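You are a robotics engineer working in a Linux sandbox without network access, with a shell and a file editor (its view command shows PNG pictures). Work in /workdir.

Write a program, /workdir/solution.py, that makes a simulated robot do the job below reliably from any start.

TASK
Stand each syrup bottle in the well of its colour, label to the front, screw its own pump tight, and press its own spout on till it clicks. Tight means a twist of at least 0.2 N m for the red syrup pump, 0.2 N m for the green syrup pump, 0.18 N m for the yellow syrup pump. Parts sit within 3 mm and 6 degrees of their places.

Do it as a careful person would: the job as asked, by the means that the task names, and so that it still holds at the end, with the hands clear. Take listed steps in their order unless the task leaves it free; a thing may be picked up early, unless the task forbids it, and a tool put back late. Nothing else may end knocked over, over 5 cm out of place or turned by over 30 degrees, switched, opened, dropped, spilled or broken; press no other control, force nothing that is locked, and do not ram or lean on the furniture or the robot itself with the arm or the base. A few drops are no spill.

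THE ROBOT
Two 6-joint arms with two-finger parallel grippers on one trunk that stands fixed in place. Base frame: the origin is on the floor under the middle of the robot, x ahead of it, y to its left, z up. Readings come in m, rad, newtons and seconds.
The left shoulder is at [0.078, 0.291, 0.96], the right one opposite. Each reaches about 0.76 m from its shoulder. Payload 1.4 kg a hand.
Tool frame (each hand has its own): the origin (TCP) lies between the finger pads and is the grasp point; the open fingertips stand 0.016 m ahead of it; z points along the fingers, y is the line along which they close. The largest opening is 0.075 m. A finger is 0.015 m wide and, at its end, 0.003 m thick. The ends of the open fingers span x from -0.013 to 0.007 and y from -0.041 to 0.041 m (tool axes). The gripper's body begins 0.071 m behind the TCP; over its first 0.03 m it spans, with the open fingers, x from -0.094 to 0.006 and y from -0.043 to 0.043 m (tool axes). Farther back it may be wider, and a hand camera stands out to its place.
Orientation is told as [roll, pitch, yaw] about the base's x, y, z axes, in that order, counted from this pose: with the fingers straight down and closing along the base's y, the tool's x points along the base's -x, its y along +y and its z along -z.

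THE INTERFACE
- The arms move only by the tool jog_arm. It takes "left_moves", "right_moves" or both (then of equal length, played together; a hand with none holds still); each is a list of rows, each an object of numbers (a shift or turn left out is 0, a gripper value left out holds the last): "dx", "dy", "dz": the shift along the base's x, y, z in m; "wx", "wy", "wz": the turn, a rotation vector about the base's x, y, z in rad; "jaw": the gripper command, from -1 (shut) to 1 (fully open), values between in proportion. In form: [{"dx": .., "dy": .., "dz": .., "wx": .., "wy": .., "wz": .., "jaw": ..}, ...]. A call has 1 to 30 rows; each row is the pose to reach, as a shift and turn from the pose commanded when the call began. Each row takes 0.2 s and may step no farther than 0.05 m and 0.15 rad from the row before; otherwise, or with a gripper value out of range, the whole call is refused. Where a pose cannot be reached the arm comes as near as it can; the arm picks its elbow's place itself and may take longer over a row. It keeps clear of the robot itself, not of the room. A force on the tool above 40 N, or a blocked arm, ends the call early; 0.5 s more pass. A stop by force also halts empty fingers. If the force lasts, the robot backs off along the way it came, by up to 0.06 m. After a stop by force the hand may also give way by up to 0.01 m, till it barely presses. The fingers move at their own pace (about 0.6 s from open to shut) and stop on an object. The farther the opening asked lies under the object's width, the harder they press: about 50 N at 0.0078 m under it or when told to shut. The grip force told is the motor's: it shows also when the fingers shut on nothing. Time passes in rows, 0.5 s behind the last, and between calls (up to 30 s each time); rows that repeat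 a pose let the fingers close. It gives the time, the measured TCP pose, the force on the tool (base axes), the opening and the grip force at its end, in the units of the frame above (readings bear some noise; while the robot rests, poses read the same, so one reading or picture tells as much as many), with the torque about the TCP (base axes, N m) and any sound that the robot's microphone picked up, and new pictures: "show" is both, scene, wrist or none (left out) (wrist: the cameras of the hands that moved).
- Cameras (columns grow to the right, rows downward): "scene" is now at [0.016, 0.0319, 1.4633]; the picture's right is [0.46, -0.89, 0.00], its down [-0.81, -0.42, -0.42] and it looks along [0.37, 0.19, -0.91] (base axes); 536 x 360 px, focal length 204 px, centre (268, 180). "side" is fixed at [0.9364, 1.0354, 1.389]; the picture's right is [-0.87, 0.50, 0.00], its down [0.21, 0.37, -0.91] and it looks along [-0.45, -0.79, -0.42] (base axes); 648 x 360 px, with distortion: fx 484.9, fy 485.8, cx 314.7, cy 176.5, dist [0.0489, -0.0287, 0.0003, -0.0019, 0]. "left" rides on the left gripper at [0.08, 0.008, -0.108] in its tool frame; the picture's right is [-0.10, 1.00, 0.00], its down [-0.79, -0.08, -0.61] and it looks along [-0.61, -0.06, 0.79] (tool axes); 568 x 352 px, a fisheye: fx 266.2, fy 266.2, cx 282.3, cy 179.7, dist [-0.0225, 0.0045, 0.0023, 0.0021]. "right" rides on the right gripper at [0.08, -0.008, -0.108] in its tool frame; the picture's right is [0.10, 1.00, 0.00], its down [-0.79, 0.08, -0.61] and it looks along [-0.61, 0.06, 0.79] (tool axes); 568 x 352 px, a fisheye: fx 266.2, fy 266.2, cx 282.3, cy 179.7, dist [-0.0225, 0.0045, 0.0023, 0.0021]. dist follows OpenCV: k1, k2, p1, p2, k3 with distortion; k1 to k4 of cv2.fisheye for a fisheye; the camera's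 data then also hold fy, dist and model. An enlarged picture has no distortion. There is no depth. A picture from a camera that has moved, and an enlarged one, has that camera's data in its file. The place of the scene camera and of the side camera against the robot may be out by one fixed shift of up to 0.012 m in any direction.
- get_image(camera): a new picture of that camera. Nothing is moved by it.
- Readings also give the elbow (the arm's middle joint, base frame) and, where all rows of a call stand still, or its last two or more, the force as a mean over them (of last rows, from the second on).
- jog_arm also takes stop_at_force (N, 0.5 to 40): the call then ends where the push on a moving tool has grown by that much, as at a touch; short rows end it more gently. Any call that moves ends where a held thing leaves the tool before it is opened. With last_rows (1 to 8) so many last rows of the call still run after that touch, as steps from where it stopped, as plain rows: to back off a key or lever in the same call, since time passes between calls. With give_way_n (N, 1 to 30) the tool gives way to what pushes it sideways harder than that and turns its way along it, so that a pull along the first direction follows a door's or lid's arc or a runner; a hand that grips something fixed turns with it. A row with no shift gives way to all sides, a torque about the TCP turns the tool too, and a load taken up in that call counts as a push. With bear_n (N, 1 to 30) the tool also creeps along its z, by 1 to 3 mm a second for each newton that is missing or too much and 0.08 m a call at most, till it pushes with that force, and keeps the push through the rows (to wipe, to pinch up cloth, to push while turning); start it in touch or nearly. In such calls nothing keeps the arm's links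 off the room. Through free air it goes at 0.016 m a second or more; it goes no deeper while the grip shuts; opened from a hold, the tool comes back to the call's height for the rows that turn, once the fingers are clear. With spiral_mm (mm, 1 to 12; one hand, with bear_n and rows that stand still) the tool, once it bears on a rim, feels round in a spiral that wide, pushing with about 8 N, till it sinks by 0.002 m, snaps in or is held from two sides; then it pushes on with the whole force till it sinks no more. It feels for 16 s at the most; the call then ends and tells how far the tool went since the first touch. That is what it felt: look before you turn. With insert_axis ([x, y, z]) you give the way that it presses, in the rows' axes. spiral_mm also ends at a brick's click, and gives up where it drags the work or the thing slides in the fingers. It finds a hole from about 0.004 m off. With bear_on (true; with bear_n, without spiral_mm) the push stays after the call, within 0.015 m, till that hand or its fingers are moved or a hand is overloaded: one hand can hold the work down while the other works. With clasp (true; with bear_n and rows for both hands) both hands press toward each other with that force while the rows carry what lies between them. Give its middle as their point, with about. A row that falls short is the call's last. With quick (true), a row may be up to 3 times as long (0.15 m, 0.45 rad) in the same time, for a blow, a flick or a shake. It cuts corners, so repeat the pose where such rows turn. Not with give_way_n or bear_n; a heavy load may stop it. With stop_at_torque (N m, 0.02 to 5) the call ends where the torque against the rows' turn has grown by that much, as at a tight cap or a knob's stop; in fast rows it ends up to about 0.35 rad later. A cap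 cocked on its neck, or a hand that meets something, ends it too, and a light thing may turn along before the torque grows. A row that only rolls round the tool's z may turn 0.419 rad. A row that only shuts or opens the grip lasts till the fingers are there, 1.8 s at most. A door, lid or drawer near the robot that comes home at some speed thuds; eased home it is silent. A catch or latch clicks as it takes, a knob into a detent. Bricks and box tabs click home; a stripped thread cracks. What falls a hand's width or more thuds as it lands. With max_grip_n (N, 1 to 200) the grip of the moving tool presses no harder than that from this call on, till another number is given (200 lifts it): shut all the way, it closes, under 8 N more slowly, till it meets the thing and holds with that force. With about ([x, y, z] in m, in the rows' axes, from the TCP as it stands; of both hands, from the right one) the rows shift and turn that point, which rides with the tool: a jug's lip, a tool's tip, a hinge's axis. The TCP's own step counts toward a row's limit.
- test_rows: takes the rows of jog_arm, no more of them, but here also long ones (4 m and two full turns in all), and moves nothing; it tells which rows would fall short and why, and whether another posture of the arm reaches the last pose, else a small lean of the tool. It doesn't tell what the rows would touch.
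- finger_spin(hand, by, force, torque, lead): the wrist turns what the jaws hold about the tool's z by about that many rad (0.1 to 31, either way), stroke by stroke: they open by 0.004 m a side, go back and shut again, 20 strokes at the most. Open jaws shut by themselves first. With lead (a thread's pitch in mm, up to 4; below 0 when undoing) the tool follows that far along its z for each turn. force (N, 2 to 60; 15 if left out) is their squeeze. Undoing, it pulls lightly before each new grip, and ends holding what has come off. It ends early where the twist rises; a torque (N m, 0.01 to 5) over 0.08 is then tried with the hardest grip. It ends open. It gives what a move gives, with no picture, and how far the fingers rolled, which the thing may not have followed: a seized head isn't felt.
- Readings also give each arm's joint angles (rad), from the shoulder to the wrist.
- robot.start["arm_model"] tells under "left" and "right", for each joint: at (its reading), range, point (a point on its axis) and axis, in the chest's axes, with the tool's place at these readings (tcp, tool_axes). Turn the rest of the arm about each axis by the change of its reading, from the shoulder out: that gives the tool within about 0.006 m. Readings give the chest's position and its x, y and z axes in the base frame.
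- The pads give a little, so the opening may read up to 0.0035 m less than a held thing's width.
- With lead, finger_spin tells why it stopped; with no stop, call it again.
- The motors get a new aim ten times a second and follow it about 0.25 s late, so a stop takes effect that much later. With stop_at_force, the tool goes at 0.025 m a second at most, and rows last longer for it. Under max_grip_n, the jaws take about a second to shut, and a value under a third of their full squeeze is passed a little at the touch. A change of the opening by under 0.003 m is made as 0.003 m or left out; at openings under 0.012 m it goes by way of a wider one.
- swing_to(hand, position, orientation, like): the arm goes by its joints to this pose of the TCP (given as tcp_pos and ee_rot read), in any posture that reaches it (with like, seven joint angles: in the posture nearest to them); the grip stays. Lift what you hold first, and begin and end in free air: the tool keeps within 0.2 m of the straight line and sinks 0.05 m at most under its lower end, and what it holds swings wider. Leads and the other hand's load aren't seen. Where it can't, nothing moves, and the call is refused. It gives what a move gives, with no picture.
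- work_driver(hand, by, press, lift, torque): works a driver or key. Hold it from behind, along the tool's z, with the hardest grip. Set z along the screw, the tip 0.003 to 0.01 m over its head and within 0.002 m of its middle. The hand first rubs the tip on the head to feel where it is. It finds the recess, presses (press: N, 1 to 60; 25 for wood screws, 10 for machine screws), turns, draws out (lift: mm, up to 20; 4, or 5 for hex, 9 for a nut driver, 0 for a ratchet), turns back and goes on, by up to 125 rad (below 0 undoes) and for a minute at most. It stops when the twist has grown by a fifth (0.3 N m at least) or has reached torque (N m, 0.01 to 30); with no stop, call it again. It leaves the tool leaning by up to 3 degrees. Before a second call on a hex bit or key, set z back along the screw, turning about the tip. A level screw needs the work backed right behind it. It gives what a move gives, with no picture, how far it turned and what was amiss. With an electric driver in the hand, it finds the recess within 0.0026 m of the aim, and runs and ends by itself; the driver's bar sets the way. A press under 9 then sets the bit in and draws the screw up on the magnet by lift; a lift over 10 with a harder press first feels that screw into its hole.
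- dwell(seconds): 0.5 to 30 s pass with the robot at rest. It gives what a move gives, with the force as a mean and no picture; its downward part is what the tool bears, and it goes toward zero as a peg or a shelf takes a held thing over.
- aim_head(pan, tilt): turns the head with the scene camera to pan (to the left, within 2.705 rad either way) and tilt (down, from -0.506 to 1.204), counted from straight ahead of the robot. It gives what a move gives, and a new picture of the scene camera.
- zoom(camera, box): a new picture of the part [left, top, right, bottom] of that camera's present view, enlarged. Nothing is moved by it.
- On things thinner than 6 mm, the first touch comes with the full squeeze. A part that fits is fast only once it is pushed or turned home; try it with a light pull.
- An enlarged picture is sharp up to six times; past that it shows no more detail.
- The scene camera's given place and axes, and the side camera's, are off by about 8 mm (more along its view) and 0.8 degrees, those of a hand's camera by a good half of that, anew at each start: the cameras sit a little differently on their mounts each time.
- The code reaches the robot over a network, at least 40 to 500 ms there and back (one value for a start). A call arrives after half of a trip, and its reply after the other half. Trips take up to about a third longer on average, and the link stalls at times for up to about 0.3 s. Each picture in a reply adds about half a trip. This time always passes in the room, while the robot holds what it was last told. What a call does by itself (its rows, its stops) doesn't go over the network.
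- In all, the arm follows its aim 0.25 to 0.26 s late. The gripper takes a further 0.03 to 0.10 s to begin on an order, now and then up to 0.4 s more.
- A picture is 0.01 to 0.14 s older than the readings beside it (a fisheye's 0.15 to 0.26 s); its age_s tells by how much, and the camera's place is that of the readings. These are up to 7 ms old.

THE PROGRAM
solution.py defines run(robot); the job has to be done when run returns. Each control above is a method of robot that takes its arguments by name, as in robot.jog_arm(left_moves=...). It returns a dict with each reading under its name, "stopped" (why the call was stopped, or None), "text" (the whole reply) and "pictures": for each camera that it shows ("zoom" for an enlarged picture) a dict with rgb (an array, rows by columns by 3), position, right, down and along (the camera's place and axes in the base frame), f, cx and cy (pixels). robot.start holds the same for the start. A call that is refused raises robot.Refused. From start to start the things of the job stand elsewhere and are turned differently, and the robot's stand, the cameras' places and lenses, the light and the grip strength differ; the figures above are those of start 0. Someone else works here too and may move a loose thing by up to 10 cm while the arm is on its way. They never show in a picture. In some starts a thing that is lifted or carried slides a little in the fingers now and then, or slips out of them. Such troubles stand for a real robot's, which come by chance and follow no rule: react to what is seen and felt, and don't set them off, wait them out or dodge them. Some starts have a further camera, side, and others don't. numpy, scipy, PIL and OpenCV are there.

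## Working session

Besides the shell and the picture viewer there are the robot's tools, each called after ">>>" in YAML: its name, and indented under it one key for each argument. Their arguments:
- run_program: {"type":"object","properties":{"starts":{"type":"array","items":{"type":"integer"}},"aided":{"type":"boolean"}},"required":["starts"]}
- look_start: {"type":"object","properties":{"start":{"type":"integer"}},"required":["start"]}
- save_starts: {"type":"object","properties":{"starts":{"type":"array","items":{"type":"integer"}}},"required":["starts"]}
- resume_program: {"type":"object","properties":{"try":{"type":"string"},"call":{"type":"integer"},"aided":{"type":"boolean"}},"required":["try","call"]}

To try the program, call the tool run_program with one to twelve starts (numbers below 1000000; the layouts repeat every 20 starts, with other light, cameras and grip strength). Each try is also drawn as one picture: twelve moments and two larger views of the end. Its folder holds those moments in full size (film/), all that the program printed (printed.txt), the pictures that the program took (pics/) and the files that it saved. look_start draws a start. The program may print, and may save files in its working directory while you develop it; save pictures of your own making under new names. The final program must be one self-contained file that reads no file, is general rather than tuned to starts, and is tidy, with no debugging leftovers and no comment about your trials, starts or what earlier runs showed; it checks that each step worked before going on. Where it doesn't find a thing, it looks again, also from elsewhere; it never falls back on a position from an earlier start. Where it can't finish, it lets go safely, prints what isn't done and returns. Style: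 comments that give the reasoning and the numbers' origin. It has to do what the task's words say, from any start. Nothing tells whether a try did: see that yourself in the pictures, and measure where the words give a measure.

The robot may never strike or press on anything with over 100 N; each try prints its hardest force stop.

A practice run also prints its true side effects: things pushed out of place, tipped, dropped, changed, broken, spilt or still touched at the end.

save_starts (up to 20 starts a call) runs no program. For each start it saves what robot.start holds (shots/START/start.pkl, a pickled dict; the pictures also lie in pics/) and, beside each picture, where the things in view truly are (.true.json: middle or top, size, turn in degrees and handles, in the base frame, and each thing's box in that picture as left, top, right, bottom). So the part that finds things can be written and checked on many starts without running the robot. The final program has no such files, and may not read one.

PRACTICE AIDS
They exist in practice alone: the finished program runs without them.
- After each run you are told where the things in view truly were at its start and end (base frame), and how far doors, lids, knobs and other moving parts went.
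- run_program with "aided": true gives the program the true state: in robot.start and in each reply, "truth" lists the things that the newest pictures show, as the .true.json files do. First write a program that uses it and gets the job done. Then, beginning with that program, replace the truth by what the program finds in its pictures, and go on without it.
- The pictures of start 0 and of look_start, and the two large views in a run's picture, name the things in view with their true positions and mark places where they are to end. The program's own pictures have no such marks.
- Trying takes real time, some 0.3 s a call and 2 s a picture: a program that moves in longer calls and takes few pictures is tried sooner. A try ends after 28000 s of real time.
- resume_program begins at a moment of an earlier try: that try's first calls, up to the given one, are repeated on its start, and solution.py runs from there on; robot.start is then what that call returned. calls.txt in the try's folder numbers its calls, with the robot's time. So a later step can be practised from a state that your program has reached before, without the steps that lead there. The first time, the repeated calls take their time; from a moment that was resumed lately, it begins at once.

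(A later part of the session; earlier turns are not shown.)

```bash
cd /workdir && cat src/c_vision.py src/d_arm.py
```

```text
# ---------------------------------------------------------------- fitting shapes to pictures

Fit = namedtuple("Fit", "pose score shown")
PAINTS = COLOURS + ("wood", "glass", "rim", "white", "black")
SEARCHED = 160          # outline points that a coarse search scores
NO_FIT = Fit(None, 0.0, 0.0)


def ramp(values, low, high):
    return np.clip((values - low) / (high - low), 0, 1)


def sample(image, pixels):
    return cv2.remap(image, np.float32(pixels), None, cv2.INTER_LINEAR,
                     borderMode=cv2.BORDER_REPLICATE)


def freedom(lean, yaw, across, height, pivot=(0, 0, 0)):
    """How far a pose may be out, as one-sigma twists in the thing's own frame."""
    twists = np.diag([lean, lean, yaw, across, across, height])
    twists[3:, :3] = np.cross(pivot, twists[:3, :3].T).T
    return twists


def twisted(pose, twist):
    return pose @ frame(twist[3:], turn(twist[:3]))


def camera_of(picture):
    return frame(picture["position"],
                 squared(np.c_[picture["right"], picture["down"], picture["along"]]))


class View:
    """A picture without distortion. Poses in it are told in the camera's frame."""

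    def __init__(self, picture):
        self.focal = picture["f"]
        self.centre = np.array([picture["cx"], picture["cy"]]) - 0.5
        self.camera = camera_of(picture)
        self.rgb = cv2.GaussianBlur(np.float32(picture["rgb"]), (0, 0), 0.8)
        self.size = np.array(self.rgb.shape[1::-1])
        self.open = np.ones(self.rgb.shape[:2], np.uint8)
        self.maps = self.paint_maps()

    def paint_maps(self):
        """For each paint, a picture that is higher by about 1 inside it than outside."""
        # The table, the card and the floor are grey, which tells the light's cast.
        pixels = self.rgb[::4, ::4].reshape(-1, 3)
        top, low = pixels.max(1), pixels.min(1)
        grey = pixels[(low > 45) & (top < 240) & (low > 0.8 * top)]
        cast = np.median(grey / grey.mean(1, keepdims=True), 0) if len(grey) > 200 else np.ones(3)
        r, g, b = cv2.split(self.rgb / np.float32(cast))
        top, low = np.maximum(np.maximum(r, g), b) + 8, np.minimum(np.minimum(r, g), b) + 8
        # Hue is the colour's lead over the other channels as a share of the brightness, so
        # shade leaves it alone. The pink trays reach 0.3 in red and the wood 0.45 in yellow.
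        warm = (np.minimum(r, g) - b) / top
        tan = ramp(r - g, -0.04 * top, 0.02 * top)
        return {"red": ramp((r - np.maximum(g, b)) / top, 0.3, 0.5) * ramp(warm, 0.3, 0.2),
                "green": ramp((g - np.maximum(r, b)) / top, 0.1, 0.3),
                "yellow": ramp(warm, 0.3, 0.52) * tan,
                "wood": ramp(warm, 0.06, 0.18) * tan,
                # Frosted glass adds a white haze, which lifts the darkest channel by a tenth.
                "glass": np.log(low) / 0.12,
                "rim": np.log(low) / 0.1,
                "white": np.log(low) / 0.5,
                "black": -np.log(top) / 0.6}

    def project(self, points):
        return points[..., :2] / np.maximum(points[..., 2:], 1e-3) * self.focal + self.centre

    def ray(self, pixel):
        return np.r_[(pixel - self.centre) / self.focal, 1]

    def hide(self, shape, pose, margin=1.5 * MM):
        """Leaves what lies behind this shape out of all later fits."""
        for p in shape:
            points = carry(pose, p.points)
            if points[:, 2].min() > 0.01:
                hull = cv2.convexHull(np.int32(self.project(points)))
                cv2.fillConvexPoly(self.open, hull, 0)
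                width = 2 * margin * self.focal / points[:, 2].mean()
                cv2.polylines(self.open, [hull], True, 0, max(1, int(width)))

    def shows(self, pixels):
        spots = np.clip(np.int32(pixels + 0.5), 0, self.size - 1)
        inside = ((pixels > 2) & (pixels < self.size - 3)).all(-1)
        return inside & (self.open[spots[..., 1], spots[..., 0]] > 0)

    def edges(self, shape, pose, step):
        """The outline's points, their pixels, their outward normals there and their paints."""
        points, tangents, paints = outline(shape, inverse(pose)[:3, 3], step)
        ahead = carry(pose, points)[:, 2] > 0.02
        points, tangents, paints = points[ahead], tangents[ahead], paints[ahead]
        pixels = self.project(carry(pose, points))
        along = self.project(carry(pose, points + 0.1 * MM * tangents)) - pixels
        return points, pixels, unit(along @ [[0, -1], [1, 0]] + 1e-12), paints

    def contrast(self, shape, pose, twists, reach):
        """For each twist of the pose, how well the paints end where the outline says.

        The paints are compared `reach` inside and outside of the outline.
        """
        points, _, normals, paints = self.edges(shape, pose, 2 * MM)
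        chosen = np.flatnonzero(np.isin(paints, PAINTS))
        if len(chosen) < 8:
            return np.zeros(len(twists))
        chosen = chosen[::len(chosen) // SEARCHED + 1]
        points, normals, paints = points[chosen], normals[chosen], paints[chosen]
        spread = max(1.0, reach * self.focal / np.median(carry(pose, points)[:, 2]))
        axes = np.float32(pose[:3, :3] @ turn(twists[:, :3]))
        places = np.float32(carry(pose, twists[:, 3:]))
        total, weights = 0.0, 0.0
        for paint in set(paints):
            mine = paints == paint
            pixels = np.float32(self.project(
                np.float32(points[mine]) @ axes.transpose(0, 2, 1) + places[:, None]))
            level = self.blurred(paint, spread / 2)
            inner, outer = (sample(level, pixels + np.float32(s * spread * normals[mine]))
                            for s in (-1, 1))
            if paint == "rim":
                inner, outer = sample(level, pixels), np.maximum(inner, outer)
            # Chance edges match glass far more often than they match a colour.
            weight = 0.5 if paint in ("glass", "wood") else 1.0
            total += weight * (np.clip(inner - outer, -0.3, 1) * self.shows(pixels)).sum(1)
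            weights += weight * mine.sum()
        return total / weights

    def blurred(self, paint, sigma):
        key = (paint, round(2 * np.log2(sigma)))
        if key not in self.maps:
            self.maps[key] = cv2.GaussianBlur(self.maps[paint], (0, 0), 2 ** (key[1] / 2))
        return self.maps[key]

    def search(self, shape, pose, free, tries):
        """The best pose within about 2.5 sigma: random poses, then ever finer ones near the best."""
        chance = np.random.default_rng(0)
        amounts = chance.normal(size=(tries, 6)) * 1.2
        amounts[0] = 0
        arm = np.ptp(np.vstack([p.points for p in shape]), axis=0).max() / 2
        moves = np.linalg.norm(free[3:], axis=0) + arm * np.linalg.norm(free[:3], axis=0)
        for reach in (3 * MM, 2.4 * MM, 1.8 * MM, 1.3 * MM, 1 * MM):
            scores = self.contrast(shape, pose, amounts @ free.T, reach)
            scores -= 0.004 * (amounts ** 2).sum(1)
            best = amounts[np.argsort(-scores)[:16]]
            steps = np.minimum(0.5, 0.8 * reach / np.maximum(moves, 1e-9))
            amounts = np.repeat(best, min(60, tries // 16), 0)
            amounts = np.vstack([best, amounts + chance.normal(size=amounts.shape) * steps])
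        return twisted(pose, free @ best[0]), scores.max()

    def nearest_edges(self, pixels, normals, paints, span, depth):
        """How far along each normal the fitting edge lies, and whether there is one."""
        offsets = np.arange(-span - 2, span + 2.1, 0.5)
        lines = pixels[:, None] + offsets[:, None] * normals[:, None]
        sideways = (normals @ [[0, 1], [-1, 0]])[:, None]

        def profile(image, out=0.0):
            return sum(sample(image, lines + out * normals[:, None] + s * sideways)
                       for s in (-1.5, 0, 1.5)) / 3

        rgb = profile(self.rgb)
        slope = np.linalg.norm(rgb[:, 5:-3] - rgb[:, 3:-5], axis=2)
        merit = ramp(slope, 2, 14)
        for paint in set(paints) & set(PAINTS):
            mine = paints == paint
            level = profile(self.maps[paint])[mine]
            # A white part in shade may also be darker than what lies behind it.
            merit[mine] = np.maximum(ramp(level[:, :-8] - level[:, 8:], 0.1, 0.7),
                                     merit[mine] * 0.6 * (paint == "white"))
            if paint == "glass":
                slope[mine] = level[:, 3:-5] - level[:, 5:-3]
            if paint == "rim":
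                width = max(2.0, 1.5 * MM * self.focal / depth)
                smooth = self.blurred(paint, width / 4)
                inner, middle, outer = (profile(smooth, s * width)[mine, 4:-4] for s in (-1, 0, 1))
                slope[mine] = middle - (inner + outer) / 2
                merit[mine] = ramp(middle - np.maximum(inner, outer), 0.0, 0.7)
        before, here, after = slope[:, :-2], slope[:, 1:-1], slope[:, 2:]
        offsets = offsets[5:-5]
        merit = merit[:, 1:-1] * (here >= before) * (here > after)
        merit *= (0.7 + 0.3 * here / (here.max(1, keepdims=True) + 1e-6))
        merit *= np.exp(-(offsets / span) ** 2)
        at = np.arange(len(pixels)), merit.argmax(1)
        peak = (before - after)[at] / np.minimum((before - 2 * here + after)[at], -1e-6)
        return offsets[at[1]] + np.clip(peak, -1, 1) / 4, merit[at] > 0.08

    def refine(self, shape, pose, expected, free):
        """Draws the outline onto the picture's edges, to a part of a pixel."""
        stiffness = np.linalg.inv(free @ free.T + 1e-12 * np.eye(6))
        depth = np.linalg.norm(carry(pose, shape[0].points.mean(0)))
        step = np.clip(6 * depth / self.focal, 1 * MM, 4 * MM)
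        for span in (8, 6, 4, 3, 2.5, 2.5):
            points, pixels, normals, paints = self.edges(shape, pose, step)
            shown = self.shows(pixels)
            if shown.sum() < 20:
                return NO_FIT
            points, pixels, normals, paints = (a[shown] for a in (points, pixels, normals, paints))
            offsets, found = self.nearest_edges(pixels, normals, paints, span, depth)
            target = (normals * pixels).sum(1) + offsets
            # Neighbouring points err together, so each counts as if good to 1.5 px only, and
            # the faint, doubled edges of glass to 3 px.
            trust = found / np.where(paints == "glass", 3.0, 1.5) ** 2
            for _ in range(4):
                seen = carry(pose, points)
                miss = target - (normals * self.project(seen)).sum(1)
                pull = np.c_[normals, -(normals * seen[:, :2]).sum(1) / seen[:, 2]]
                pull = (pull * self.focal / seen[:, 2:]) @ pose[:3, :3]
                slopes = np.c_[np.cross(points, pull), pull]
                weights = trust / (1 + (miss / (span / 4)) ** 2)
                back = inverse(pose) @ expected
                pose = twisted(pose, np.linalg.solve(
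                    slopes.T * weights @ slopes + stiffness,
                    slopes.T * weights @ miss + stiffness @ np.r_[turn_vector(back), back[:3, 3]]))
        # The surest paint that is in view decides how good the fit is.
        judges = np.isin(paints, COLOURS)
        if judges.sum() < 20:
            judges = np.ones(len(paints), bool)
        return Fit(pose, (found & (abs(miss) < 1.5))[judges].mean(), shown.mean())

    def find(self, shape, expected, free, tries=3000):
        return self.refine(shape, self.search(shape, expected, free, tries)[0], expected, free)


# ---------------------------------------------------------------- the arms

FINGERS_DOWN = np.diag([-1.0, 1.0, -1.0])
WIDEST = 75 * MM


def angle_about(axis, start, end):
    """The turn about an axis that takes one direction nearest to another."""
    return np.arctan2(np.cross(start, end) @ axis,
                      (start * end).sum(-1) - (start @ axis) * (end @ axis))


class Joints:
    """An arm's chain: a turntable, three parallel hinges, and two wrist axes that cross."""

    def __init__(self, model, chest):
        real = np.any(model["axis"], axis=1)
        self.points = carry(chest, model["point"])[real]
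        self.axes = unit(np.array(model["axis"])[real] @ chest[:3, :3].T)
        self.limits = (np.array(model["range"]) - np.array(model["at"])[:, None])[real]
        self.tool = chest @ frame(model["tcp"], squared(np.transpose(model["tool_axes"])))
        last = self.axes[5]
        self.wrist = self.points[5] + last * ((self.points[4] - self.points[5]) @ last)

    def room(self, poses):
        """For many tool poses, how far the joints stay from their limits; below 0 if out of reach."""
        base, shoulder, elbow, knuckle = self.points[:4]
        table, hinge, _, _, fifth, sixth = self.axes
        moves = poses @ inverse(self.tool)
        wrist = each(moves[:, :3, :3], self.wrist) + moves[:, :3, 3]
        q1 = angle_about(table, self.wrist - base, wrist - base)
        back = turn(-q1[:, None] * table)
        wrist, axes = base + each(back, wrist - base), back @ moves[:, :3, :3]
        side = np.sign(np.cross(hinge, sixth) @ fifth)
        pitch = angle_about(hinge, fifth, side * np.cross(hinge, axes @ sixth))
        pitched = turn(pitch[:, None] * hinge)
        axes = pitched.transpose(0, 2, 1) @ axes
        q5 = angle_about(fifth, sixth, axes @ sixth)
        q6 = angle_about(sixth, fifth, turn(-q5[:, None] * fifth) @ axes @ fifth)
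        span = wrist + pitched @ (knuckle - self.wrist) - shoulder
        upper, fore = elbow - shoulder, knuckle - elbow
        bend = angle_about(hinge, upper, fore)
        cosine = ((span ** 2).sum(1) - upper @ upper - fore @ fore) / (
            2 * np.linalg.norm(upper) * np.linalg.norm(fore))
        q3 = np.sign(bend) * np.arccos(np.clip(cosine, -1, 1)) - bend
        q2 = angle_about(hinge, upper + turn(q3[:, None] * hinge) @ fore, span)
        angles = np.c_[q1, q2, q3, wrap(pitch - q2 - q3), q5, q6]
        room = np.minimum(angles - self.limits[:, 0], self.limits[:, 1] - angles).min(1)
        # A nearly straight elbow follows small corrections badly, so 20 degrees count as its limit.
        return np.minimum(room, np.arccos(np.clip(cosine, -1, 1)) - 20 * DEG)


class Arm:
    """One arm. Its true pose is its reading plus an error, which every look measures anew."""

    def __init__(self, robot, side):
        self.robot, self.side = robot, side
        start = robot.start
        chest = frame(start["chest position"], np.transpose(start["chest axes"]))
        self.joints = Joints(start["arm_model"][side], chest)
        self.base = self.joints.points[0]
        self.error = np.zeros(6)
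        self.load = self.hold = None    # the thing in the fingers, and its pose in the tool's frame
        self.note(start)
        self.picture = start["pictures"].get(side) or robot.get_image(camera=side)["pictures"][side]
        self.camera = inverse(self.reading) @ camera_of(self.picture)

    def note(self, reply):
        def value(name):
            return np.array(reply[f"{self.side}_{name}"])
        self.reading = frame(value("tcp_pos"),
                             Rotation.from_euler("xyz", value("ee_rot")).as_matrix() @ FINGERS_DOWN)
        self.opening, self.force, self.torque = value("grip_width"), value("force"), value("ft_torque")
        return reply

    @property
    def pose(self):
        return nudged(self.reading, self.error)

    def locate(self, pose):
        self.error = offset(self.reading, pose)

    def room(self, poses):
        return self.joints.room(nudged(poses, -self.error))

    def jog(self, offsets, opening=None, **options):
        """Plays rows that are given as offsets, in as many calls as it takes."""
        jaw = {} if opening is None else {"jaw": float(np.clip(2 * opening / WIDEST - 1, -1, 1))}
        origin = np.eye(4)
        for first in range(0, len(offsets), 30):
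            poses = [nudged(np.eye(4), o) for o in offsets[first:first + 30]]
            rows = [dict(zip(("dx", "dy", "dz", "wx", "wy", "wz"), offset(origin, p).tolist()), **jaw)
                    for p in poses]
            reply = self.note(self.robot.jog_arm(**{self.side + "_moves": rows}, **options))
            if reply["stopped"]:
                break
            origin = poses[-1]
        return reply

    def move(self, poses, pace=30 * MM, **options):
        """Goes through these poses, by about `pace` a row.

        Rows count from the last command, but they are reckoned from the reading. So each move
        also makes up for the sag and the friction that the one before has left.
        """
        path = [self.reading] + [nudged(pose, -self.error) for pose in poses]
        offsets = [offset(self.reading, p) for p in between(path, pace, min(0.14, 5 * pace))]
        return self.jog(offsets, **options)

    def settle(self, pose, within=1 * MM):
        """Comes to rest at a pose close by, in spite of the joints' friction."""
        for _ in range(4):
            distance, angle = apart(self.pose, pose)
            if distance < within and angle < within / 0.1:
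                break
            self.move([pose], 10 * MM)

    def grip(self, opening, **options):
        return self.jog(np.zeros((3, 6)), opening, **options)

    def view(self, points, margin):
        """An enlarged picture of these points and of `margin` around them."""
        rays = carry(inverse(self.pose @ self.camera), points)
        sideways = np.linalg.norm(rays[:, :2], axis=1, keepdims=True) + 1e-9
        # In a fisheye the distance from the centre goes with the angle.
        pixels = rays[:, :2] / sideways * np.arctan2(sideways, rays[:, 2:]) * self.picture["f"]
        pixels += self.picture["cx"], self.picture["cy"]
        spare = margin / np.linalg.norm(rays, axis=1).mean() * self.picture["f"]
        size = np.array(self.picture["rgb"].shape[1::-1])
        # The picture's far sides would stretch the rest out of all use.
        side = np.array([size[0] / 5, 0])
        low = np.clip(pixels.min(0) - spare, side, size - side - 60)
        high = np.clip(pixels.max(0) + spare, low + 60, size - side)
        box_ = [int(v) for v in np.r_[low, high]]
        return View(self.robot.zoom(camera=self.side, box=box_)["pictures"]["zoom"])
```

```bash
cd /workdir && cat src/e_things.py src/f_plan.py src/g_hands.py
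```

```text
# ---------------------------------------------------------------- the things and the room they take

# How each kind is handled: its width between the pads, the pads' height on it, how far it must
# rise to come clear of a seat, and the hand's headings, tilts and sideways leans on it in degrees.
Kind = namedtuple("Kind", "width pads lift headings tilts leans")
KINDS = {
    "bottle": Kind(BOTTLE_WIDTH, 72 * MM, 45 * MM, range(0, 360, 90), (10, 20, 30, 40), (0,)),
    "pump": Kind(COLLAR_WIDTH, 12 * MM, 118 * MM, range(0, 360, 15), range(15, 50, 5), (0,)),
    # The nozzle has to pass between the fingers. A hand that leans can take a spout from close
    # beside the rack; the light spout then squares itself to the pads.
    "spout": Kind(HEAD_WIDTH, 16 * MM, 25 * MM, (-40, -20, 0, 20, 40, 145, 160, 180, 200, 215),
                  (0, 10, 20, 30, 40), (0, -5, 5, -10, 10)),
}
PAD = np.array([1, 0, 10]) * MM     # where the fingers touch a thing, in the tool's frame
GAP = 16 * MM                       # how much wider than a thing the fingers come to it

Column = namedtuple("Column", "middle axes half radius top")


class Thing:
    """A part with its pose in the base frame, and the thing that it sits in or on, if any."""

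    def __init__(self, kind, colour, pose, seat=None):
        self.kind, self.colour, self.pose, self.seat = kind, colour, pose, seat

    def __str__(self):
        return f"the {self.colour} {self.kind}" if self.colour else f"the {self.kind}"

    @property
    def shape(self):
        if self.kind == "bottle":
            return bottle_shape(self.colour, whole=self.seat is None)
        if self.kind == "pump":
            return pump_shape(self.colour, whole=self.seat is None)
        if self.kind == "spout":
            return spout_shape(self.colour)
        return {"stand": stand_shape, "rack": rack_shape}[self.kind]()

    @property
    def points(self):
        return np.vstack([p.points for p in self.shape])

    def supports(self):
        return [self.seat] + self.seat.supports() if self.seat else []

    def columns(self):
        """Each solid piece as a rounded column, from its top down to the table."""
        for p in self.shape:
            if p.paint not in LINES and np.ptp(p.points[:, 2]) > 0 and p.facing is None:
                points = carry(self.pose, p.points)
                plan = np.float32(points[:, :2] / MM)
                middle, size, angle = cv2.minAreaRect(plan)
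                corners = size[0] * size[1] - cv2.contourArea(cv2.convexHull(plan))
                radius = min(np.sqrt(max(corners, 0) / (4 - np.pi)), min(size) / 2)
                yield Column(np.array(middle) * MM, turn(angle * DEG * UP)[:2, :2],
                             np.array(size) / 2 * MM, radius * MM, points[:, 2].max())


def hand_balls(opening):
    """The hand as balls (x, y, z, radius) in the tool's frame.

    Those far from the TCP are padded by some 5 mm, which a turn of 2 degrees makes there.
    """
    balls = [(x, y, z, 15) for x in (-84, -57, -31, -4) for y in (-33, 0, 33) for z in (-81, -105)]
    balls += [(-10, 0, -65, 12), (45, 0, -115, 24), (80, -6, -108, 25), (80, 6, -108, 25)]
    for z, thick, xs in ((15, 3, (4, -5)), (2, 6, (3, -16)), (-11, 9, (1, -13, -27)),
                         (-30, 17, (-3, -22, -40)), (-50, 26, (-8, -30, -52))):
        balls += [(x, side * (opening / MM + thick) / 2, z, thick / 2)
                  for x in xs for side in (-1, 1)]
    return np.array(balls) * MM


def gaps(columns, poses, balls):
    """For each pose and column, the least gap to the balls; 0.05 m stands for any wider one."""
    result = np.full((len(poses), len(columns)), 0.05)
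    spots = balls[:, :3] @ poses[:, :3, :3].transpose(0, 2, 1) + poses[:, None, :3, 3]
    low, high = (spots - balls[:, 3:]).min(1), (spots + balls[:, 3:]).max(1)
    for k, column in enumerate(columns):
        reach = abs(column.axes) @ column.half + 0.05
        near = ((low < np.r_[column.middle + reach, column.top + 0.05]).all(1)
                & (high[:, :2] > column.middle - reach).all(1))
        out = abs((spots[near, :, :2] - column.middle) @ column.axes) - column.half + column.radius
        aside = np.hypot(*np.maximum(out, 0).transpose(2, 0, 1)) - column.radius
        above = spots[near, :, 2] - column.top
        gap = np.where((aside > 0) & (above > 0), np.hypot(aside, above), np.maximum(aside, above))
        result[near, k] = np.minimum((gap - balls[:, 3]).min(1, initial=1), 0.05)
    return result
# ---------------------------------------------------------------- planning

LOOK_BACK = 90 * MM     # the first look at a thing is taken from this far behind its grip
LEAST_GAP = 2 * MM
LEAST_ROOM = 5 * DEG
RELAY_COST = 6          # what one more setting down is worth, against the costs of `strain`

Leg = namedtuple("Leg", "arm grip rest")
Rest = namedtuple("Rest", "pose seat")


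class Setback(Exception):
    """A step has not worked."""


def hand_axes(azimuth, tilt):
    """The hand facing along the azimuth, its fingers tilted that way from straight down."""
    return turn(azimuth * UP) @ turn([0, -tilt, 0]) @ FINGERS_DOWN


def grip_on(kind, azimuth, tilt, lean=0.0):
    """The tool's pose in the frame of the thing that it grips."""
    axes = turn(lean * heading(azimuth)) @ hand_axes(azimuth, tilt)
    return frame(KINDS[kind].pads * UP, axes) @ frame(-PAD)


def backed(poses, distance):
    return poses @ frame([0, 0, -distance])


def strain(arm, hands, opening, columns, lift=0.0):
    """How awkward it is to come to each of these tool poses; infinite where it can't be done."""
    stations = [hands, backed(hands, LOOK_BACK / 2), backed(hands, LOOK_BACK)]
    room = np.min([arm.room(poses) for poses in stations + [frame(lift * UP) @ hands]], axis=0)
    cost = np.full(len(hands), np.inf)
    able = room > LEAST_ROOM
    gap = np.min([gaps(columns, poses[able], hand_balls(opening)) for poses in stations], axis=0)
    tilt = np.arccos(np.clip(-hands[able, 2, 2], -1, 1))
    # Near 25 degrees of tilt the camera sees a thing best, from the side and a little from above.
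    cost[able] = (3 * np.exp((LEAST_ROOM - room[able]) / (5 * DEG))
                  + 3 * np.exp((LEAST_GAP - gap) / (6 * MM)).sum(1)
                  + ((tilt - 25 * DEG) / (20 * DEG)) ** 2
                  + np.where(gap.min(1) < LEAST_GAP, np.inf, 0))
    return cost


def first_leg(arms, thing, goals, rests, columns):
    """The next carry on the cheapest way to one of the goals, with up to two rests between.

    A rest lets the other arm take the thing over, or the same arm take it from another side.
    """
    kind = KINDS[thing.kind]
    ways = list(itertools.product(kind.headings, kind.tilts))
    grips = np.array([[grip_on(thing.kind, *np.radians([*way, lean])) for way in ways]
                      for lean in kind.leans])

    def costs(poses, choices):
        """Indexed by pose, and by arm and way together."""
        hands = (np.array(poses)[:, None] @ choices).reshape(-1, 4, 4)
        return np.hstack([strain(arm, hands, kind.width + GAP, columns, kind.lift)
                          .reshape(len(poses), -1) for arm in arms])

    leaning = np.vstack([costs([thing.pose], choices) + abs(lean) / 4
                         for lean, choices in zip(kind.leans, grips)])
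    taking, ending = leaning.min(0), costs([goal.pose for goal in goals], grips[0])
    places, onward = goals, ending
    if rests and (taking + ending).min() > RELAY_COST:
        resting = costs([rest.pose for rest in rests], grips[0])
        places = goals + rests
        for _ in range(2):
            rest_of_way = (resting + onward.min(0)).min(1, keepdims=True)
            onward = np.vstack([ending, resting + RELAY_COST + rest_of_way])
    total = taking + onward
    if not np.isfinite(total.min()):
        raise Setback(f"no arm can take {thing} to its place")
    place, way = np.unravel_index(total.argmin(), total.shape)
    grip = grips[leaning[:, way].argmin(), way % len(ways)]
    return Leg(arms[way // len(ways)], grip, places[place])


def route(arm, goal, columns, balls):
    """A way through free air: up, across and down, as low and as straight as is clear."""
    ends = arm.pose, goal

    def facing(pose):
        """The hand's azimuth, counted from the arm's own so that it never wraps round."""
        out = pose[:2, 3] - arm.base[:2]
        own = np.arctan2(out[1], out[0])
        return own + wrap(np.arctan2(-pose[0, 1], pose[1, 1]) - own)

    def via(pose, height, inward):
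        out = unit((pose[:3, 3] - arm.base) * [1, 1, 0])
        return frame(max(height - pose[2, 3], 0) * UP - inward * out) @ pose

    swung = facing(goal) - facing(ends[0])
    # A column that is near at either end may stay as near on the way.
    wanted = np.minimum(gaps(columns, np.array(ends), balls).min(0) - MM, 18 * MM)
    best, best_cost = None, np.inf
    for rise, inward in itertools.product(np.arange(-0.06, 0.2, 0.02), np.arange(0, 0.13, 0.04)):
        height = max(pose[2, 3] for pose in ends) + rise
        first, last = (via(pose, height, inward) for pose in ends)
        halves = [nudged(pose, np.r_[0, 0, 0, sign * swung / 2 * UP])
                  for pose, sign in ((first, 1), (last, -1))]
        path = [ends[0], first, nudged(halves[0], offset(*halves) / 2), last, goal]
        poses = np.array(between(path, 10 * MM, 4 * DEG))
        lacking = (wanted - gaps(columns, poses, balls).min(0)).max(initial=0)
        cost = lacking / (10 * MM) + sum(apart(a, b)[0] for a, b in zip(path, path[1:]))
        reachable = arm.room(poses).min() > min(arm.room(np.array(ends)).min() - DEG, 2 * DEG)
        if reachable and lacking < 12 * MM and cost < best_cost:
            best, best_cost = path[1:], cost
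    if best is None:
        raise Setback(f"the {arm.side} arm has no free way")
    return best
# ---------------------------------------------------------------- looking, taking and carrying

GOOD = 0.5      # the share of an outline that must lie on edges for a thing to count as found
SQUEEZE = 25    # N


class Lost(Setback):
    """A thing is not where it was thought to be."""


def level(pose):
    return upright(pose[:3, 3], yaw_of(pose))


class Hands:
    def __init__(self, robot):
        self.robot = robot
        self.arms = [Arm(robot, side) for side in ("left", "right")]
        self.things = []

    def columns(self, but=None):
        return [c for thing in self.things if thing is not but for c in thing.columns()]

    def travel(self, arm, goal, **options):
        balls = hand_balls(max(arm.opening, options.get("opening", 0)))
        if arm.load:
            points = carry(arm.hold, arm.load.points[::6])
            balls = np.vstack([balls, np.c_[points, np.zeros(len(points))]])
        reply = arm.move(route(arm, goal, self.columns(arm.load), balls), **options)
        if reply["stopped"]:
            raise Setback(f"the {arm.side} arm was stopped: {reply['stopped']}")

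    def park(self, arm):
        side = np.sign(arm.base[1])
        home = frame([0.22, 0.5 * side, 1.0], hand_axes(40 * DEG * side, 15 * DEG))
        if apart(arm.pose, home)[0] > 0.05:
            self.travel(arm, home, pace=45 * MM)

    def calibrate(self, arm):
        """Finds how the hand's camera sits, from where it sees its own fingers."""
        side = np.sign(arm.base[1])
        arm.move([frame([0.34, 0.28 * side, 0.98], hand_axes(0, 5 * DEG))])
        expected = inverse(arm.camera)
        fits = []
        for opening in (60 * MM, 40 * MM):
            arm.grip(opening)
            shape = finger_shape(arm.opening)
            view = arm.view(carry(arm.pose, np.vstack([p.points for p in shape[::2]])), 14 * MM)
            fits.append(view.find(shape, expected,
                                  freedom(0.4 * DEG, 0.4 * DEG, 4 * MM, 4 * MM, arm.camera[:3, 3])))
        arm.camera = inverse(nudged(fits[0].pose, offset(fits[0].pose, fits[1].pose) / 2))

    def fit(self, view, eye, thing, free, tries=3000):
        """Fits a thing where a camera at `eye` expects it, less what other things hide of it."""
        shape = thing.shape
        distance = np.linalg.norm(carry(thing.pose, thing.points.mean(0)) - eye[:3, 3])
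        for other in self.things:
            nearer = np.linalg.norm(carry(other.pose, other.points) - eye[:3, 3], axis=1).min()
            held = any(other is arm.load for arm in self.arms)
            if not held and other is not thing and other not in thing.supports() and (
                    thing in other.supports() or nearer < distance and other.kind != "stand"):
                shape += placed(other.shape, inverse(thing.pose) @ other.pose, "cover", 5)
        return view.find(shape, inverse(eye) @ thing.pose, free, tries)

    def check_load(self, arm, view):
        """Measures how the load lies in the fingers, and masks it in the picture."""
        load = arm.load
        free = freedom(2.5 * DEG, 2.5 * DEG * (load.kind != "pump"), 2 * MM, 2.5 * MM,
                       KINDS[load.kind].pads * UP)
        fit = view.find(load.shape, inverse(arm.camera) @ arm.hold, free)
        if fit.score < GOOD:
            raise Setback(f"{load} is not seen in the fingers")
        arm.hold = arm.camera @ fit.pose
        view.hide(load.shape, fit.pose)

    def look(self, arm, thing, first=False):
        """Measures where the hand is against a thing, and how its load lies."""
        base = ([thing] + thing.supports())[-1]
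        guide = base if base.kind == "stand" and (first or thing.kind == "bottle") else thing
        points = [carry(t.pose, t.points) for t in (thing, guide)]
        if arm.load:
            points.append(carry(arm.pose @ arm.hold, arm.load.points))
        view = arm.view(np.vstack(points), (35 if first else 18) * MM)
        view.hide(finger_shape(arm.opening), inverse(arm.camera))
        if arm.load:
            self.check_load(arm, view)
        keyed, middle = guide.kind != "pump", guide.points.mean(0)
        if first:
            fit = self.fit(view, arm.pose @ arm.camera, guide,
                           freedom(2.5 * DEG, 4 * DEG * keyed, 11 * MM, 8 * MM, middle), 12000)
        else:
            fit = self.fit(view, arm.pose @ arm.camera, guide,
                           freedom(0.6 * DEG, 1.5 * DEG * keyed, 2.5 * MM, 2.5 * MM, middle))
        if fit.score < GOOD:
            raise Lost(f"{guide} is not where it was")
        eye = guide.pose @ inverse(fit.pose)
        arm.locate(eye @ inverse(arm.camera))
        if guide is not thing:
            # The stand has told where the hand is; a thing in it has a little play of its own.
            fit = self.fit(view, eye, thing, freedom(
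                0.5 * DEG, DEG * (thing.kind != "pump"), 1.2 * MM,
                (0.5 if thing.kind == "bottle" else 4) * MM, thing.points.mean(0)))
            if fit.score < GOOD:
                raise Lost(f"{thing} is not seen in the stand")
            thing.pose = level(eye @ fit.pose)

    def approach(self, arm, thing, grip):
        """Brings the open fingers to either side of a thing, looking twice on the way."""
        for other in self.arms:
            if other is not arm:
                self.park(other)
        self.travel(arm, backed(thing.pose @ grip, LOOK_BACK), opening=KINDS[thing.kind].width + GAP)
        self.look(arm, thing, first=True)
        arm.move([backed(thing.pose @ grip, LOOK_BACK / 2)], 15 * MM)
        self.look(arm, thing)
        for distance in (10 * MM, 0):
            if arm.move([backed(thing.pose @ grip, distance)], 10 * MM, stop_at_force=12)["stopped"]:
                raise Lost(f"the fingers met something on the way to {thing}")
        self.look(arm, thing)
        arm.settle(thing.pose @ grip)

    def take(self, arm, thing, grip):
        kind = KINDS[thing.kind]
        self.approach(arm, thing, grip)
        hold = inverse(arm.pose) @ thing.pose
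        arm.grip(0, max_grip_n=SQUEEZE)
        if abs(arm.opening - kind.width) > 4 * MM:
            raise Setback(f"the fingers have missed {thing}")
        arm.load, arm.hold, thing.seat = thing, hold, None
        arm.move([raised(arm.pose, kind.lift)], 10 * MM)
        view = arm.view(carry(arm.pose @ hold, thing.points), 18 * MM)
        view.hide(finger_shape(arm.opening), inverse(arm.camera))
        self.check_load(arm, view)

    def let_go(self, arm, seat):
        thing = arm.load
        thing.pose, thing.seat, arm.load = level(arm.pose @ arm.hold), seat, None
        arm.grip(KINDS[thing.kind].width + GAP)
        arm.move([backed(arm.pose, LOOK_BACK)], 15 * MM)

    def line_up(self, arm, rest, entry):
        """Brings the load to just over its seat, which it enters at `entry` above its place."""
        def over(height):
            return raised(rest.pose, entry + height) @ inverse(arm.hold)

        self.travel(arm, over(25 * MM))
        self.look(arm, rest.seat, first=True)
        arm.move([over(12 * MM)], 8 * MM)
        self.look(arm, rest.seat)
        arm.move([over(6 * MM)], 8 * MM)
        self.look(arm, rest.seat)
        arm.move([over(3 * MM)], 8 * MM)
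```

```bash
cd /workdir && cat dev/harness.py dev/x1.py dev/x2.py dev/fv.py dev/t10.py dev/build.sh dev/lib.py; cat tmp/summ.txt | head -50
```

```text
# ======== development harness (not part of the final program)
import pickle, time, traceback, os, sys
from PIL import Image
np.set_printoptions(precision=2, suppress=True, linewidth=200)
LOG = open("log.txt", "w")
TRUTH = {}
N = [0]
def log(*a): print(*a, file=LOG, flush=True)
class Spy:
    def __init__(s, robot):
        s.r = robot; s.start = robot.start; s.Refused = robot.Refused; s.t = 0
        for t in s.start.get("truth") or []: TRUTH[t["name"]] = t
    def __getattr__(s, name):
        def call(**k):
            r = getattr(s.r, name)(**k); N[0] += 1; s.t = r.get("time_s", s.t); s.last = r
            for t in r.get("truth") or []: TRUTH[t["name"]] = t
            for h in ("left", "right"):
                if h + "_moves" in k:
                    rows = k[h + "_moves"]
                    log(f"  #{N[0]} t{s.t:.0f} {h[0]} n{len(rows)} to", np.array([rows[-1][x] for x in ("dx","dy","dz")]) * 1e3, np.array([rows[-1][x] for x in ("wx","wy","wz")]) / DEG,
                        {a: b for a, b in k.items() if "moves" not in a} or "", "at", np.array(r[h + "_tcp_pos"]) * 1e3, "w%.1f" % (r[h + "_grip_width"] * 1e3), "F", r[h + "_force"], "T", r[h + "_ft_torque"], r["stopped"] or "",
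                        {a: b for a, b in r.items() if "sound" in a or "heard" in a} or "")
            return r
        return call
FITS = []
_find = View.find
def find_(self, shape, expected, free, tries=3000):
    t0 = time.process_time(); f = _find(self, shape, expected, free, tries)
    who = sys._getframe(1); name = who.f_code.co_name + " " + str(who.f_locals.get("thing") or who.f_locals.get("load") or "")
    d = inverse(expected) @ f.pose if f.pose is not None else np.eye(4)
    log(f"  fit{len(FITS)} #{N[0]} {name} f{self.focal:.0f} score {f.score:.2f} shown {f.shown:.2f} d", d[:3, 3] * 1e3, turn_vector(d) / DEG, "%.2fs" % (time.process_time() - t0))
    FITS.append((N[0], name, [tuple(p) for p in shape], expected, free, tries, tuple(f), np.packbits(self.open)))
    PICS[N[0]] = self.picture_
    return f
PICS = {}
_init = View.__init__
def init_(self, picture):
    _init(self, picture); self.picture_ = dict(picture, rgb=cv2.imencode(".png", picture["rgb"])[1])
View.find, View.__init__ = find_, init_
def true_pose(t):
    n = t['name']; c = np.array(t['centre']); y = (t['yaw'] + 90) * DEG
    if 'stand' in n: return upright([c[0], c[1], 0.767], y)
    if 'bottle' in n: return upright(c - [0, 0, 0.06], y)
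    if 'spout' in n: return upright(c - [0, 0, 0.011] + 0.0145 * heading(y), y)
    return upright(c + [0, 0, 0.026], y)
def true_things():
    th = {}
    for n, t in TRUTH.items():
        c = n.split()[0]
        if 'stand' in n: th['stand'] = Thing('stand', None, true_pose(t))
        elif n.split()[-1] in KINDS:
            k = n.split()[-1]; th[k, c] = Thing(k, c, true_pose(t))
    d = th['pump', 'red'].pose[:3, 3] - th['pump', 'green'].pose[:3, 3]
    th['rack'] = Thing('rack', None, upright(th['pump', 'yellow'].pose[:3, 3], np.arctan2(d[1], d[0])))
    for c in COLOURS: th['pump', c].seat = th['rack']
    return th
def tell(word):
    for n, t in TRUTH.items():
        if word in n: log("  TRUE", n, t["centre"], t["yaw"], t["tilt"], t.get("foot_top_z"))
_run = globals().get("experiment") or run
def run(robot):
    try: _run(Spy(robot))
    except Exception:
        log(traceback.format_exc()); print("CRASH", traceback.format_exc()[-300:])
    finally: pickle.dump((FITS, PICS), open("fits.pkl", "wb"))
def experiment(robot):
    H=Hands(robot); 
    for arm in H.arms:
        H.calibrate(arm); H.park(arm)
    robot.aim_head(pan=0.2,tilt=1.0)
    th=true_things(); H.things=list(th.values()); stand=th['stand']
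    for c in ('yellow','green'):
        b=th['bottle',c]
        leg=first_leg(H.arms,b,[Rest(stand.pose@well(c),stand)],[],H.columns(b)); arm=leg.arm
        H.take(arm,b,leg.grip)
        H.line_up(arm,leg.rest,WELL_DEPTH)
        log('off',(inverse(leg.rest.pose)@arm.pose@arm.hold)[:3,3]*1e3,turn_vector(inverse(leg.rest.pose)@arm.pose@arm.hold)/DEG)
        for h in (25,10,-5):
            r=arm.move([raised(leg.rest.pose,h*MM)@inverse(arm.hold)],4*MM,stop_at_force=10)
            log('off',(inverse(leg.rest.pose)@arm.pose@arm.hold)[:3,3]*1e3,turn_vector(inverse(leg.rest.pose)@arm.pose@arm.hold)/DEG)
            if r['stopped']: log(r['text']); break
        H.let_go(arm,stand); b.pose=leg.rest.pose
        H.look(arm,b,first=True); tell(c+' syrup bottle'); log((inverse(leg.rest.pose)@b.pose)[:3,3]*1e3)
    c='yellow'; p=th['pump',c]; b=th['bottle',c]
    leg=first_leg(H.arms,p,[Rest(b.pose@upright(0.112*UP,y*DEG),b) for y in range(0,360,15)],[],H.columns(p)); arm=leg.arm
    H.take(arm,p,leg.grip)
    H.line_up(arm,leg.rest,0.103)
    for h in (60,35,15,8,4,0,-4,-8,-12):
        r=arm.move([raised(leg.rest.pose,h*MM)@inverse(arm.hold)],8*MM if h>10 else 2*MM,stop_at_force=8)
        if h in (35,15): H.look(arm,b)
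        log('off',(inverse(leg.rest.pose)@arm.pose@arm.hold)[:3,3]*1e3,turn_vector(inverse(leg.rest.pose)@arm.pose@arm.hold)/DEG)
        if r['stopped']: break
    H.let_go(arm,b)
    H.look(arm,p,first=True); tell('yellow syrup'); log((inverse(b.pose)@p.pose)[:3,3]*1e3)
def experiment(robot):
    H=Hands(robot); arm=H.arms[0]
    P=frame([0.46,0.15,0.95],hand_axes(-20*DEG,25*DEG))
    global log
    out=log; log=lambda *a:None
    arm.move([P]); cmd=np.zeros(6); t0=robot.t
    def rd(): return '%.1f'%(robot.t-t0)+str((offset(P,arm.reading)-cmd)[:3]*1e3).replace(' ',',')
    def watch(tag):
        s=tag+' '+rd()
        for k in range(4): arm.note(robot.dwell(seconds=0.5)); s+=' '+'%.1f'%(robot.t-t0)+str(np.round((offset(P,arm.reading)-cmd)[:3]*1e3,1))
        out(s,np.round((offset(P,arm.reading)-cmd)[3:]/DEG,1))
    watch('arrive')
    for d,n in [((2,0,0),1),((2,0,0),1),((-2,0,0),1),((-2,0,0),1),((0,2,0),1),((0,-2,0),1),((0,0,-3),1),((0,0,-3),1),((0,0,-10),1),((0,0,-10),5),((0,0,-30),3),((0,0,-30),15),((0,0,30),3),((20,0,0),2),((-20,0,0),10),((0,20,0),2),((0,-20,0),10),((1,0,0),1),((1,0,0),1),((0,1,0),1),((0,1,0),1),((0,0,0),3),((0,0,0),3)]:
        d=np.r_[d,0,0,0]*MM; t0=robot.t; arm.jog([d*(k+1)/n for k in range(n)]); cmd+=d; watch(f'{d[:3]*1e3} n{n}')
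# fv.py RUN fit indices... : draws the fits
from lib import *
import sys
def load(run): return pickle.load(open(glob.glob(f'/workdir/runs/{run}*/fits.pkl')[0],'rb'))
def view_of(F,P,i):
    n,name,sh,E,free,tries,f,op=F[i]; p=dict(P[n]); p['rgb']=cv2.imdecode(p['rgb'],1); v=View(p); v.open=np.unpackbits(op)[:v.open.size].reshape(v.open.shape)
    return v,name,[Piece(*x) for x in sh],E,free,tries,Fit(*f)
if __name__=='__main__':
    F,P=load(sys.argv[1]); ims=[]; a=sys.argv[2:]; idx=[]
    for x in a: idx+=list(range(int(x.split('-')[0]),int(x.split('-')[-1])+1))
    for i in idx:
        if i>=len(F): break
        v,name,sh,E,free,tries,f=view_of(F,P,i)
        ims.append(draw(v,[(sh,f.pose if f.pose is not None else E)],f'{i} {name} {f.score:.2f}'))
    n=len(ims); grid(ims,min(n,3) if n<=6 else 4,1 if n<=3 else 0.8 if n<=6 else 0.62)
from lib import *
from kin import truth
class R: pass
TABLE=0.73
def world(s):
    T=truth(s); th={}
    for n,t in T.items():
        c=n.split()[0]; P=true_pose(t)
        if 'stand' in n: th['stand']=Thing('stand',None,P)
        elif 'tray' in n: continue
        elif 'bottle' in n: th['bottle',c]=Thing('bottle',c,P)
        elif 'spout' in n: th['spout',c]=Thing('spout',c,P@frame([0.0145,0,0]))
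        else: th['pump',c]=Thing('pump',c,P)
    d=th['pump','red'].pose[:3,3]-th['pump','green'].pose[:3,3]
    th['rack']=Thing('rack',None,upright(th['pump','yellow'].pose[:3,3],np.arctan2(d[1],d[0])))
    for c in COLOURS: th['pump',c].seat=th['rack']
    return th
for s in range(20):
    r=R(); r.start=pickle.load(open(f'../shots/{s}/start.pkl','rb')); arms=[Arm(r,'left'),Arm(r,'right')]
    try: th=world(s); [th[k,c] for k in KINDS for c in COLOURS]
    except KeyError as e: print(s,'missing',e); continue
    out=[];t0=time.time()
    for kind in KINDS:
        order=sorted(COLOURS,key=lambda c:-np.linalg.norm((th['stand'].pose@well(c))[:2,3]-[0.06,-0.3 if kind=='pump' else 0]))
        for c in order:
            t=th[kind,c]; W=th['stand'].pose@well(c)
            cols=[k for o in th.values() if o is not t for k in o.columns()]
            if kind=='bottle': goals=[Rest(W,th['stand'])]
            if kind=='pump': goals=[Rest(W@upright(0.108*UP,y*DEG),th['bottle',c]) for y in range(0,360,15)]
            if kind=='spout': goals=[Rest(raised(W,0.139),th['pump',c])]
            if kind=='pump': rests=[Rest(th['bottle',o].pose@upright(0.108*UP,y*DEG),th['bottle',o]) for y in range(0,360,15) for o in COLOURS if o!=c and th['pump',o].seat is th['rack']]
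            else:
                sp=np.array([frame([x,y,0.73]) for x in np.arange(0.34,0.56,0.04) for y in np.arange(-0.2,0.45,0.04)])
                sp=sp[gaps(cols,sp,np.zeros((1,4))).min(1)>0.045]
                rests=[Rest(p@upright((0,0,0),y*DEG),None) for p in sp for y in range(0,360,30)]
            txt=''
            for k in range(4):
                try: leg=first_leg(arms,t,goals,rests,cols)
                except Setback as e: txt+='FAIL'; t.pose,t.seat=goals[0]; break
                txt+=leg.arm.side[0].upper()+'%d'%round(np.arccos(min(1,-leg.grip[2,2]))/DEG)
                t.pose,t.seat=leg.rest
                if any(leg.rest is g for g in goals): break
            out.append(c[0]+':'+txt)
    print(s,' '.join(out),'%.1fs'%(time.time()-t0),flush=True)
#!/bin/bash
# build.sh [experiment file] : solution.py with the harness
cd /workdir
python3 - "$@" <<'P'
import glob,sys
s="\n\n".join(open(f).read() for f in sorted(glob.glob('src/[a-y]_*.py')))
for a in sys.argv[1:]:
    if a!='final': s+="\n\n"+open('dev/'+a).read()
if 'final' not in sys.argv: s+=open('dev/harness.py').read()
open('solution.py','w').write(s); compile(s,'solution.py','exec')
P
import glob,pickle,json,time
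from PIL import Image
for _f in sorted(glob.glob('/workdir/src/[a-y]_*.py')): exec(compile(open(_f).read(),_f,'exec'))
np.set_printoptions(precision=4,suppress=True,linewidth=200)
def draw(v,items,txt='',sc=1):
    im=np.clip(v.rgb,0,255).astype(np.uint8).copy(); im[v.open==0]//=2
    if sc!=1: im=cv2.resize(im,None,fx=sc,fy=sc,interpolation=cv2.INTER_CUBIC)
    for sh,T in items:
        if T is None: continue
        for u in v.edges(sh,T,np.linalg.norm(T[:3,3])/v.focal*7/sc)[1]:
            if abs(u).max()<5000: cv2.circle(im,tuple(np.round(((u+.5)*sc-.5)*16).astype(int)),12,(0,0,255),-1,cv2.LINE_AA,4)
    cv2.putText(im,txt,(4,18),0,0.6,(255,0,255),2)
    return im
def grid(ims,cols,sc=1,out='/workdir/tmp/a.png'):
    h=max(i.shape[0] for i in ims);w=max(i.shape[1] for i in ims)
    W=np.zeros((h*((len(ims)+cols-1)//cols),w*min(cols,len(ims)),3),np.uint8)
    for k,i in enumerate(ims): W[k//cols*h:k//cols*h+i.shape[0],k%cols*w:k%cols*w+i.shape[1]]=i
    Image.fromarray(cv2.resize(W,None,fx=sc,fy=sc,interpolation=cv2.INTER_AREA)).save(out)
def true_pose(t):
    n=t['name']; c=np.array(t['centre']); y=(t['yaw']+90)*DEG
    if 'stand' in n: return upright([c[0],c[1],0.767],y)
    if 'bottle' in n: return upright(c-[0,0,0.06],y)
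    if 'spout' in n: return upright(c-[0,0,0.011]+0.0145*heading(y)*0,y)
    return upright(c+[0,0,0.0255],y)
def shape_of(n):
    c=n.split()[0]
    return stand_shape() if 'stand' in n else bottle_shape(c) if 'bottle' in n else spout_shape(c) if 'spout' in n else pump_shape(c)
def pic(run,n):
    j=json.load(open(f'/workdir/runs/{run}/pics/{n}.json')); j['rgb']=np.array(Image.open(f'/workdir/runs/{run}/pics/{n}.png').convert('RGB')); return j
== start 0 cams ['scene', 'right', 'left', 'side'] head [0.475, 1.14] chest [-0.0, 0.0002, 0.96] L [0.2933, 0.1601, 0.9779] R [0.264, -0.4597, 0.9773] scene f 204.0 (360, 536, 3) 266.2 (352, 568, 3)
   green pump spout       [0.473, -0.108, 0.745] [0.028, 0.057, 0.022] 173.0 0 [0.734, 0.755] 
   green syrup bottle     [0.531, 0.356, 0.794] [0.048, 0.048, 0.12] -83.0 0 [0.734, 0.854] 
   green syrup pump       [0.362, -0.192, 0.807] [0.034, 0.034, 0.139] -90.0 0 [0.738, 0.877] 
   red pump spout         [0.36, -0.108, 0.745] [0.028, 0.057, 0.022] -90.0 0 [0.734, 0.755] 
   red syrup bottle       [0.436, 0.424, 0.794] [0.048, 0.048, 0.12] -83.0 0 [0.734, 0.854] 
   red syrup pump         [0.532, -0.193, 0.807] [0.034, 0.034, 0.139] -90.0 0 [0.738, 0.877] 
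   syrup bottle tray      [0.442, 0.384, 0.735] [0.19, 0.27, 0.011] -83.0 0 [0.73, 0.741] 
   syrup pump tray        [0.448, -0.15, 0.781] [0.19, 0.27, 0.103] -90.0 0 [0.73, 0.833] 
   syrup stand            [0.437, 0.131, 0.749] [0.25, 0.084, 0.037] -140.0 0 [0.73, 0.767] 
   yellow pump spout      [0.53, -0.109, 0.745] [0.028, 0.057, 0.022] -90.0 0 [0.734, 0.755] 
   yellow syrup bottle    [0.363, 0.334, 0.794] [0.048, 0.048, 0.12] -83.0 0 [0.734, 0.854] 
   yellow syrup pump      [0.447, -0.192, 0.807] [0.034, 0.034, 0.139] -90.0 0 [0.738, 0.877] 
== start 1 cams ['scene', 'right', 'left', 'side'] head [0.36, 1.031] chest [0.0001, -0.0, 0.96] L [0.2996, 0.147, 0.9781] R [0.2718, -0.4437, 0.9986] scene f 266.5 (360, 536, 3) 266.2 (352, 568, 3)
   green pump spout       [0.427, -0.053, 0.745] [0.028, 0.057, 0.022] -87.0 0 [0.734, 0.755] 
   green syrup bottle     [0.532, 0.387, 0.794] [0.048, 0.048, 0.12] -77.0 0 [0.734, 0.854] 
   green syrup pump       [0.349, -0.141, 0.807] [0.034, 0.034, 0.139] -87.0 0 [0.738, 0.877] 
   red pump spout         [0.342, -0.058, 0.745] [0.028, 0.057, 0.022] -87.0 0 [0.734, 0.755] 
   red syrup bottle       [0.431, 0.446, 0.794] [0.048, 0.048, 0.12] -77.0 0 [0.734, 0.854] 
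   red syrup pump         [0.518, -0.133, 0.807] [0.034, 0.034, 0.139] -87.0 0 [0.738, 0.877] 
   syrup bottle tray      [0.44, 0.407, 0.735] [0.19, 0.27, 0.011] -77.0 0 [0.73, 0.741] 
   syrup pump tray        [0.431, -0.095, 0.781] [0.19, 0.27, 0.103] -87.0 0 [0.73, 0.833] 
   syrup stand            [0.419, 0.119, 0.749] [0.25, 0.084, 0.037] 162.0 0 [0.73, 0.767] 
   yellow pump spout      [0.512, -0.049, 0.745] [0.028, 0.057, 0.022] -87.0 0 [0.734, 0.755] 
   yellow syrup bottle    [0.366, 0.349, 0.794] [0.048, 0.048, 0.12] -77.0 0 [0.734, 0.854] 
   yellow syrup pump      [0.433, -0.137, 0.807] [0.034, 0.034, 0.139] -87.0 0 [0.738, 0.877] 
== start 2 cams ['scene', 'right', 'left', 'side'] head [0.278, 0.963] chest [-0.0, -0.0, 0.9601] L [0.2747, 0.4402, 0.9987] R [0.2457, -0.4794, 0.9771] scene f 252.9 (360, 536, 3) 266.2 (352, 568, 3)
   green pump spout       [0.474, -0.145, 0.745] [0.028, 0.057, 0.022] -86.0 0 [0.734, 0.755] 
   green syrup bottle     [0.547, 0.274, 0.794] [0.048, 0.048, 0.12] -101.0 0 [0.734, 0.854] 
   green syrup pump       [0.398, -0.236, 0.807] [0.034, 0.034, 0.139] -86.0 0 [0.738, 0.877] 
   red pump spout         [0.389, -0.152, 0.745] [0.028, 0.057, 0.022] -86.0 0 [0.734, 0.755] 
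   red syrup bottle       [0.478, 0.369, 0.794] [0.048, 0.048, 0.12] -101.0 0 [0.734, 0.854] 
   red syrup pump         [0.568, -0.222, 0.807] [0.034, 0.034, 0.139] -86.0 0 [0.738, 0.877] 
   syrup bottle tray      [0.471, 0.329, 0.735] [0.19, 0.27, 0.011] -101.0 0 [0.73, 0.741] 
   syrup pump tray        [0.48, -0.187, 0.781] [0.19, 0.27, 0.103] -86.0 0 [0.73, 0.833] 
   syrup stand            [0.493, 0.066, 0.749] [0.25, 0.084, 0.037] -119.0 0 [0.73, 0.767] 
   yellow pump spout      [0.559, -0.139, 0.745] [0.028, 0.057, 0.022] -86.0 0 [0.734, 0.755] 
   yellow syrup bottle    [0.38, 0.306, 0.794] [0.048, 0.048, 0.12] -101.0 0 [0.734, 0.854] 
   yellow syrup pump      [0.483, -0.229, 0.807] [0.034, 0.034, 0.139] -86.0 0 [0.738, 0.877] 
== start 3 cams ['scene', 'right', 'left', 'side'] head [-0.04, 0.993] chest [-0.0, 0.0001, 0.96] L [0.2626, 0.0746, 1.0169] R [0.2307, -0.492, 1.014] scene f 212.7 (360, 536, 3) 266.2 (352, 568, 3)
   green pump spout       [0.515, -0.196, 0.745] [0.028, 0.057, 0.022] -77.0 0 [0.734, 0.755] 
   green syrup bottle     [0.582, 0.244, 0.794] [0.048, 0.048, 0.12] -87.0 0 [0.734, 0.854] 
   green syrup pump       [0.417, -0.257, 0.807] [0.034, 0.034, 0.139] -94.0 0 [0.738, 0.877] 
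   red pump spout         [0.42, -0.173, 0.745] [0.028, 0.057, 0.022] -94.0 0 [0.734, 0.755] 
   red syrup bottle       [0.493, 0.319, 0.794] [0.048, 0.048, 0.12] -87.0 0 [0.734, 0.854] 
   red syrup pump         [0.587, -0.269, 0.807] [0.034, 0.034, 0.139] -94.0 0 [0.738, 0.877] 
   syrup bottle tray      [0.495, 0.279, 0.735] [0.19, 0.27, 0.011] -87.0 0 [0.73, 0.741] 
   syrup stand            [0.48, 0.014, 0.749] [0.25, 0.084, 0.037] -139.0 0 [0.73, 0.767] 
   yellow pump spout      [0.59, -0.185, 0.745] [0.028, 0.057, 0.022] -94.0 0 [0.734, 0.755] 
   yellow syrup bottle    [0.412, 0.235, 0.794] [0.048, 0.048, 0.12] -87.0 0 [0.734, 0.854] 
```

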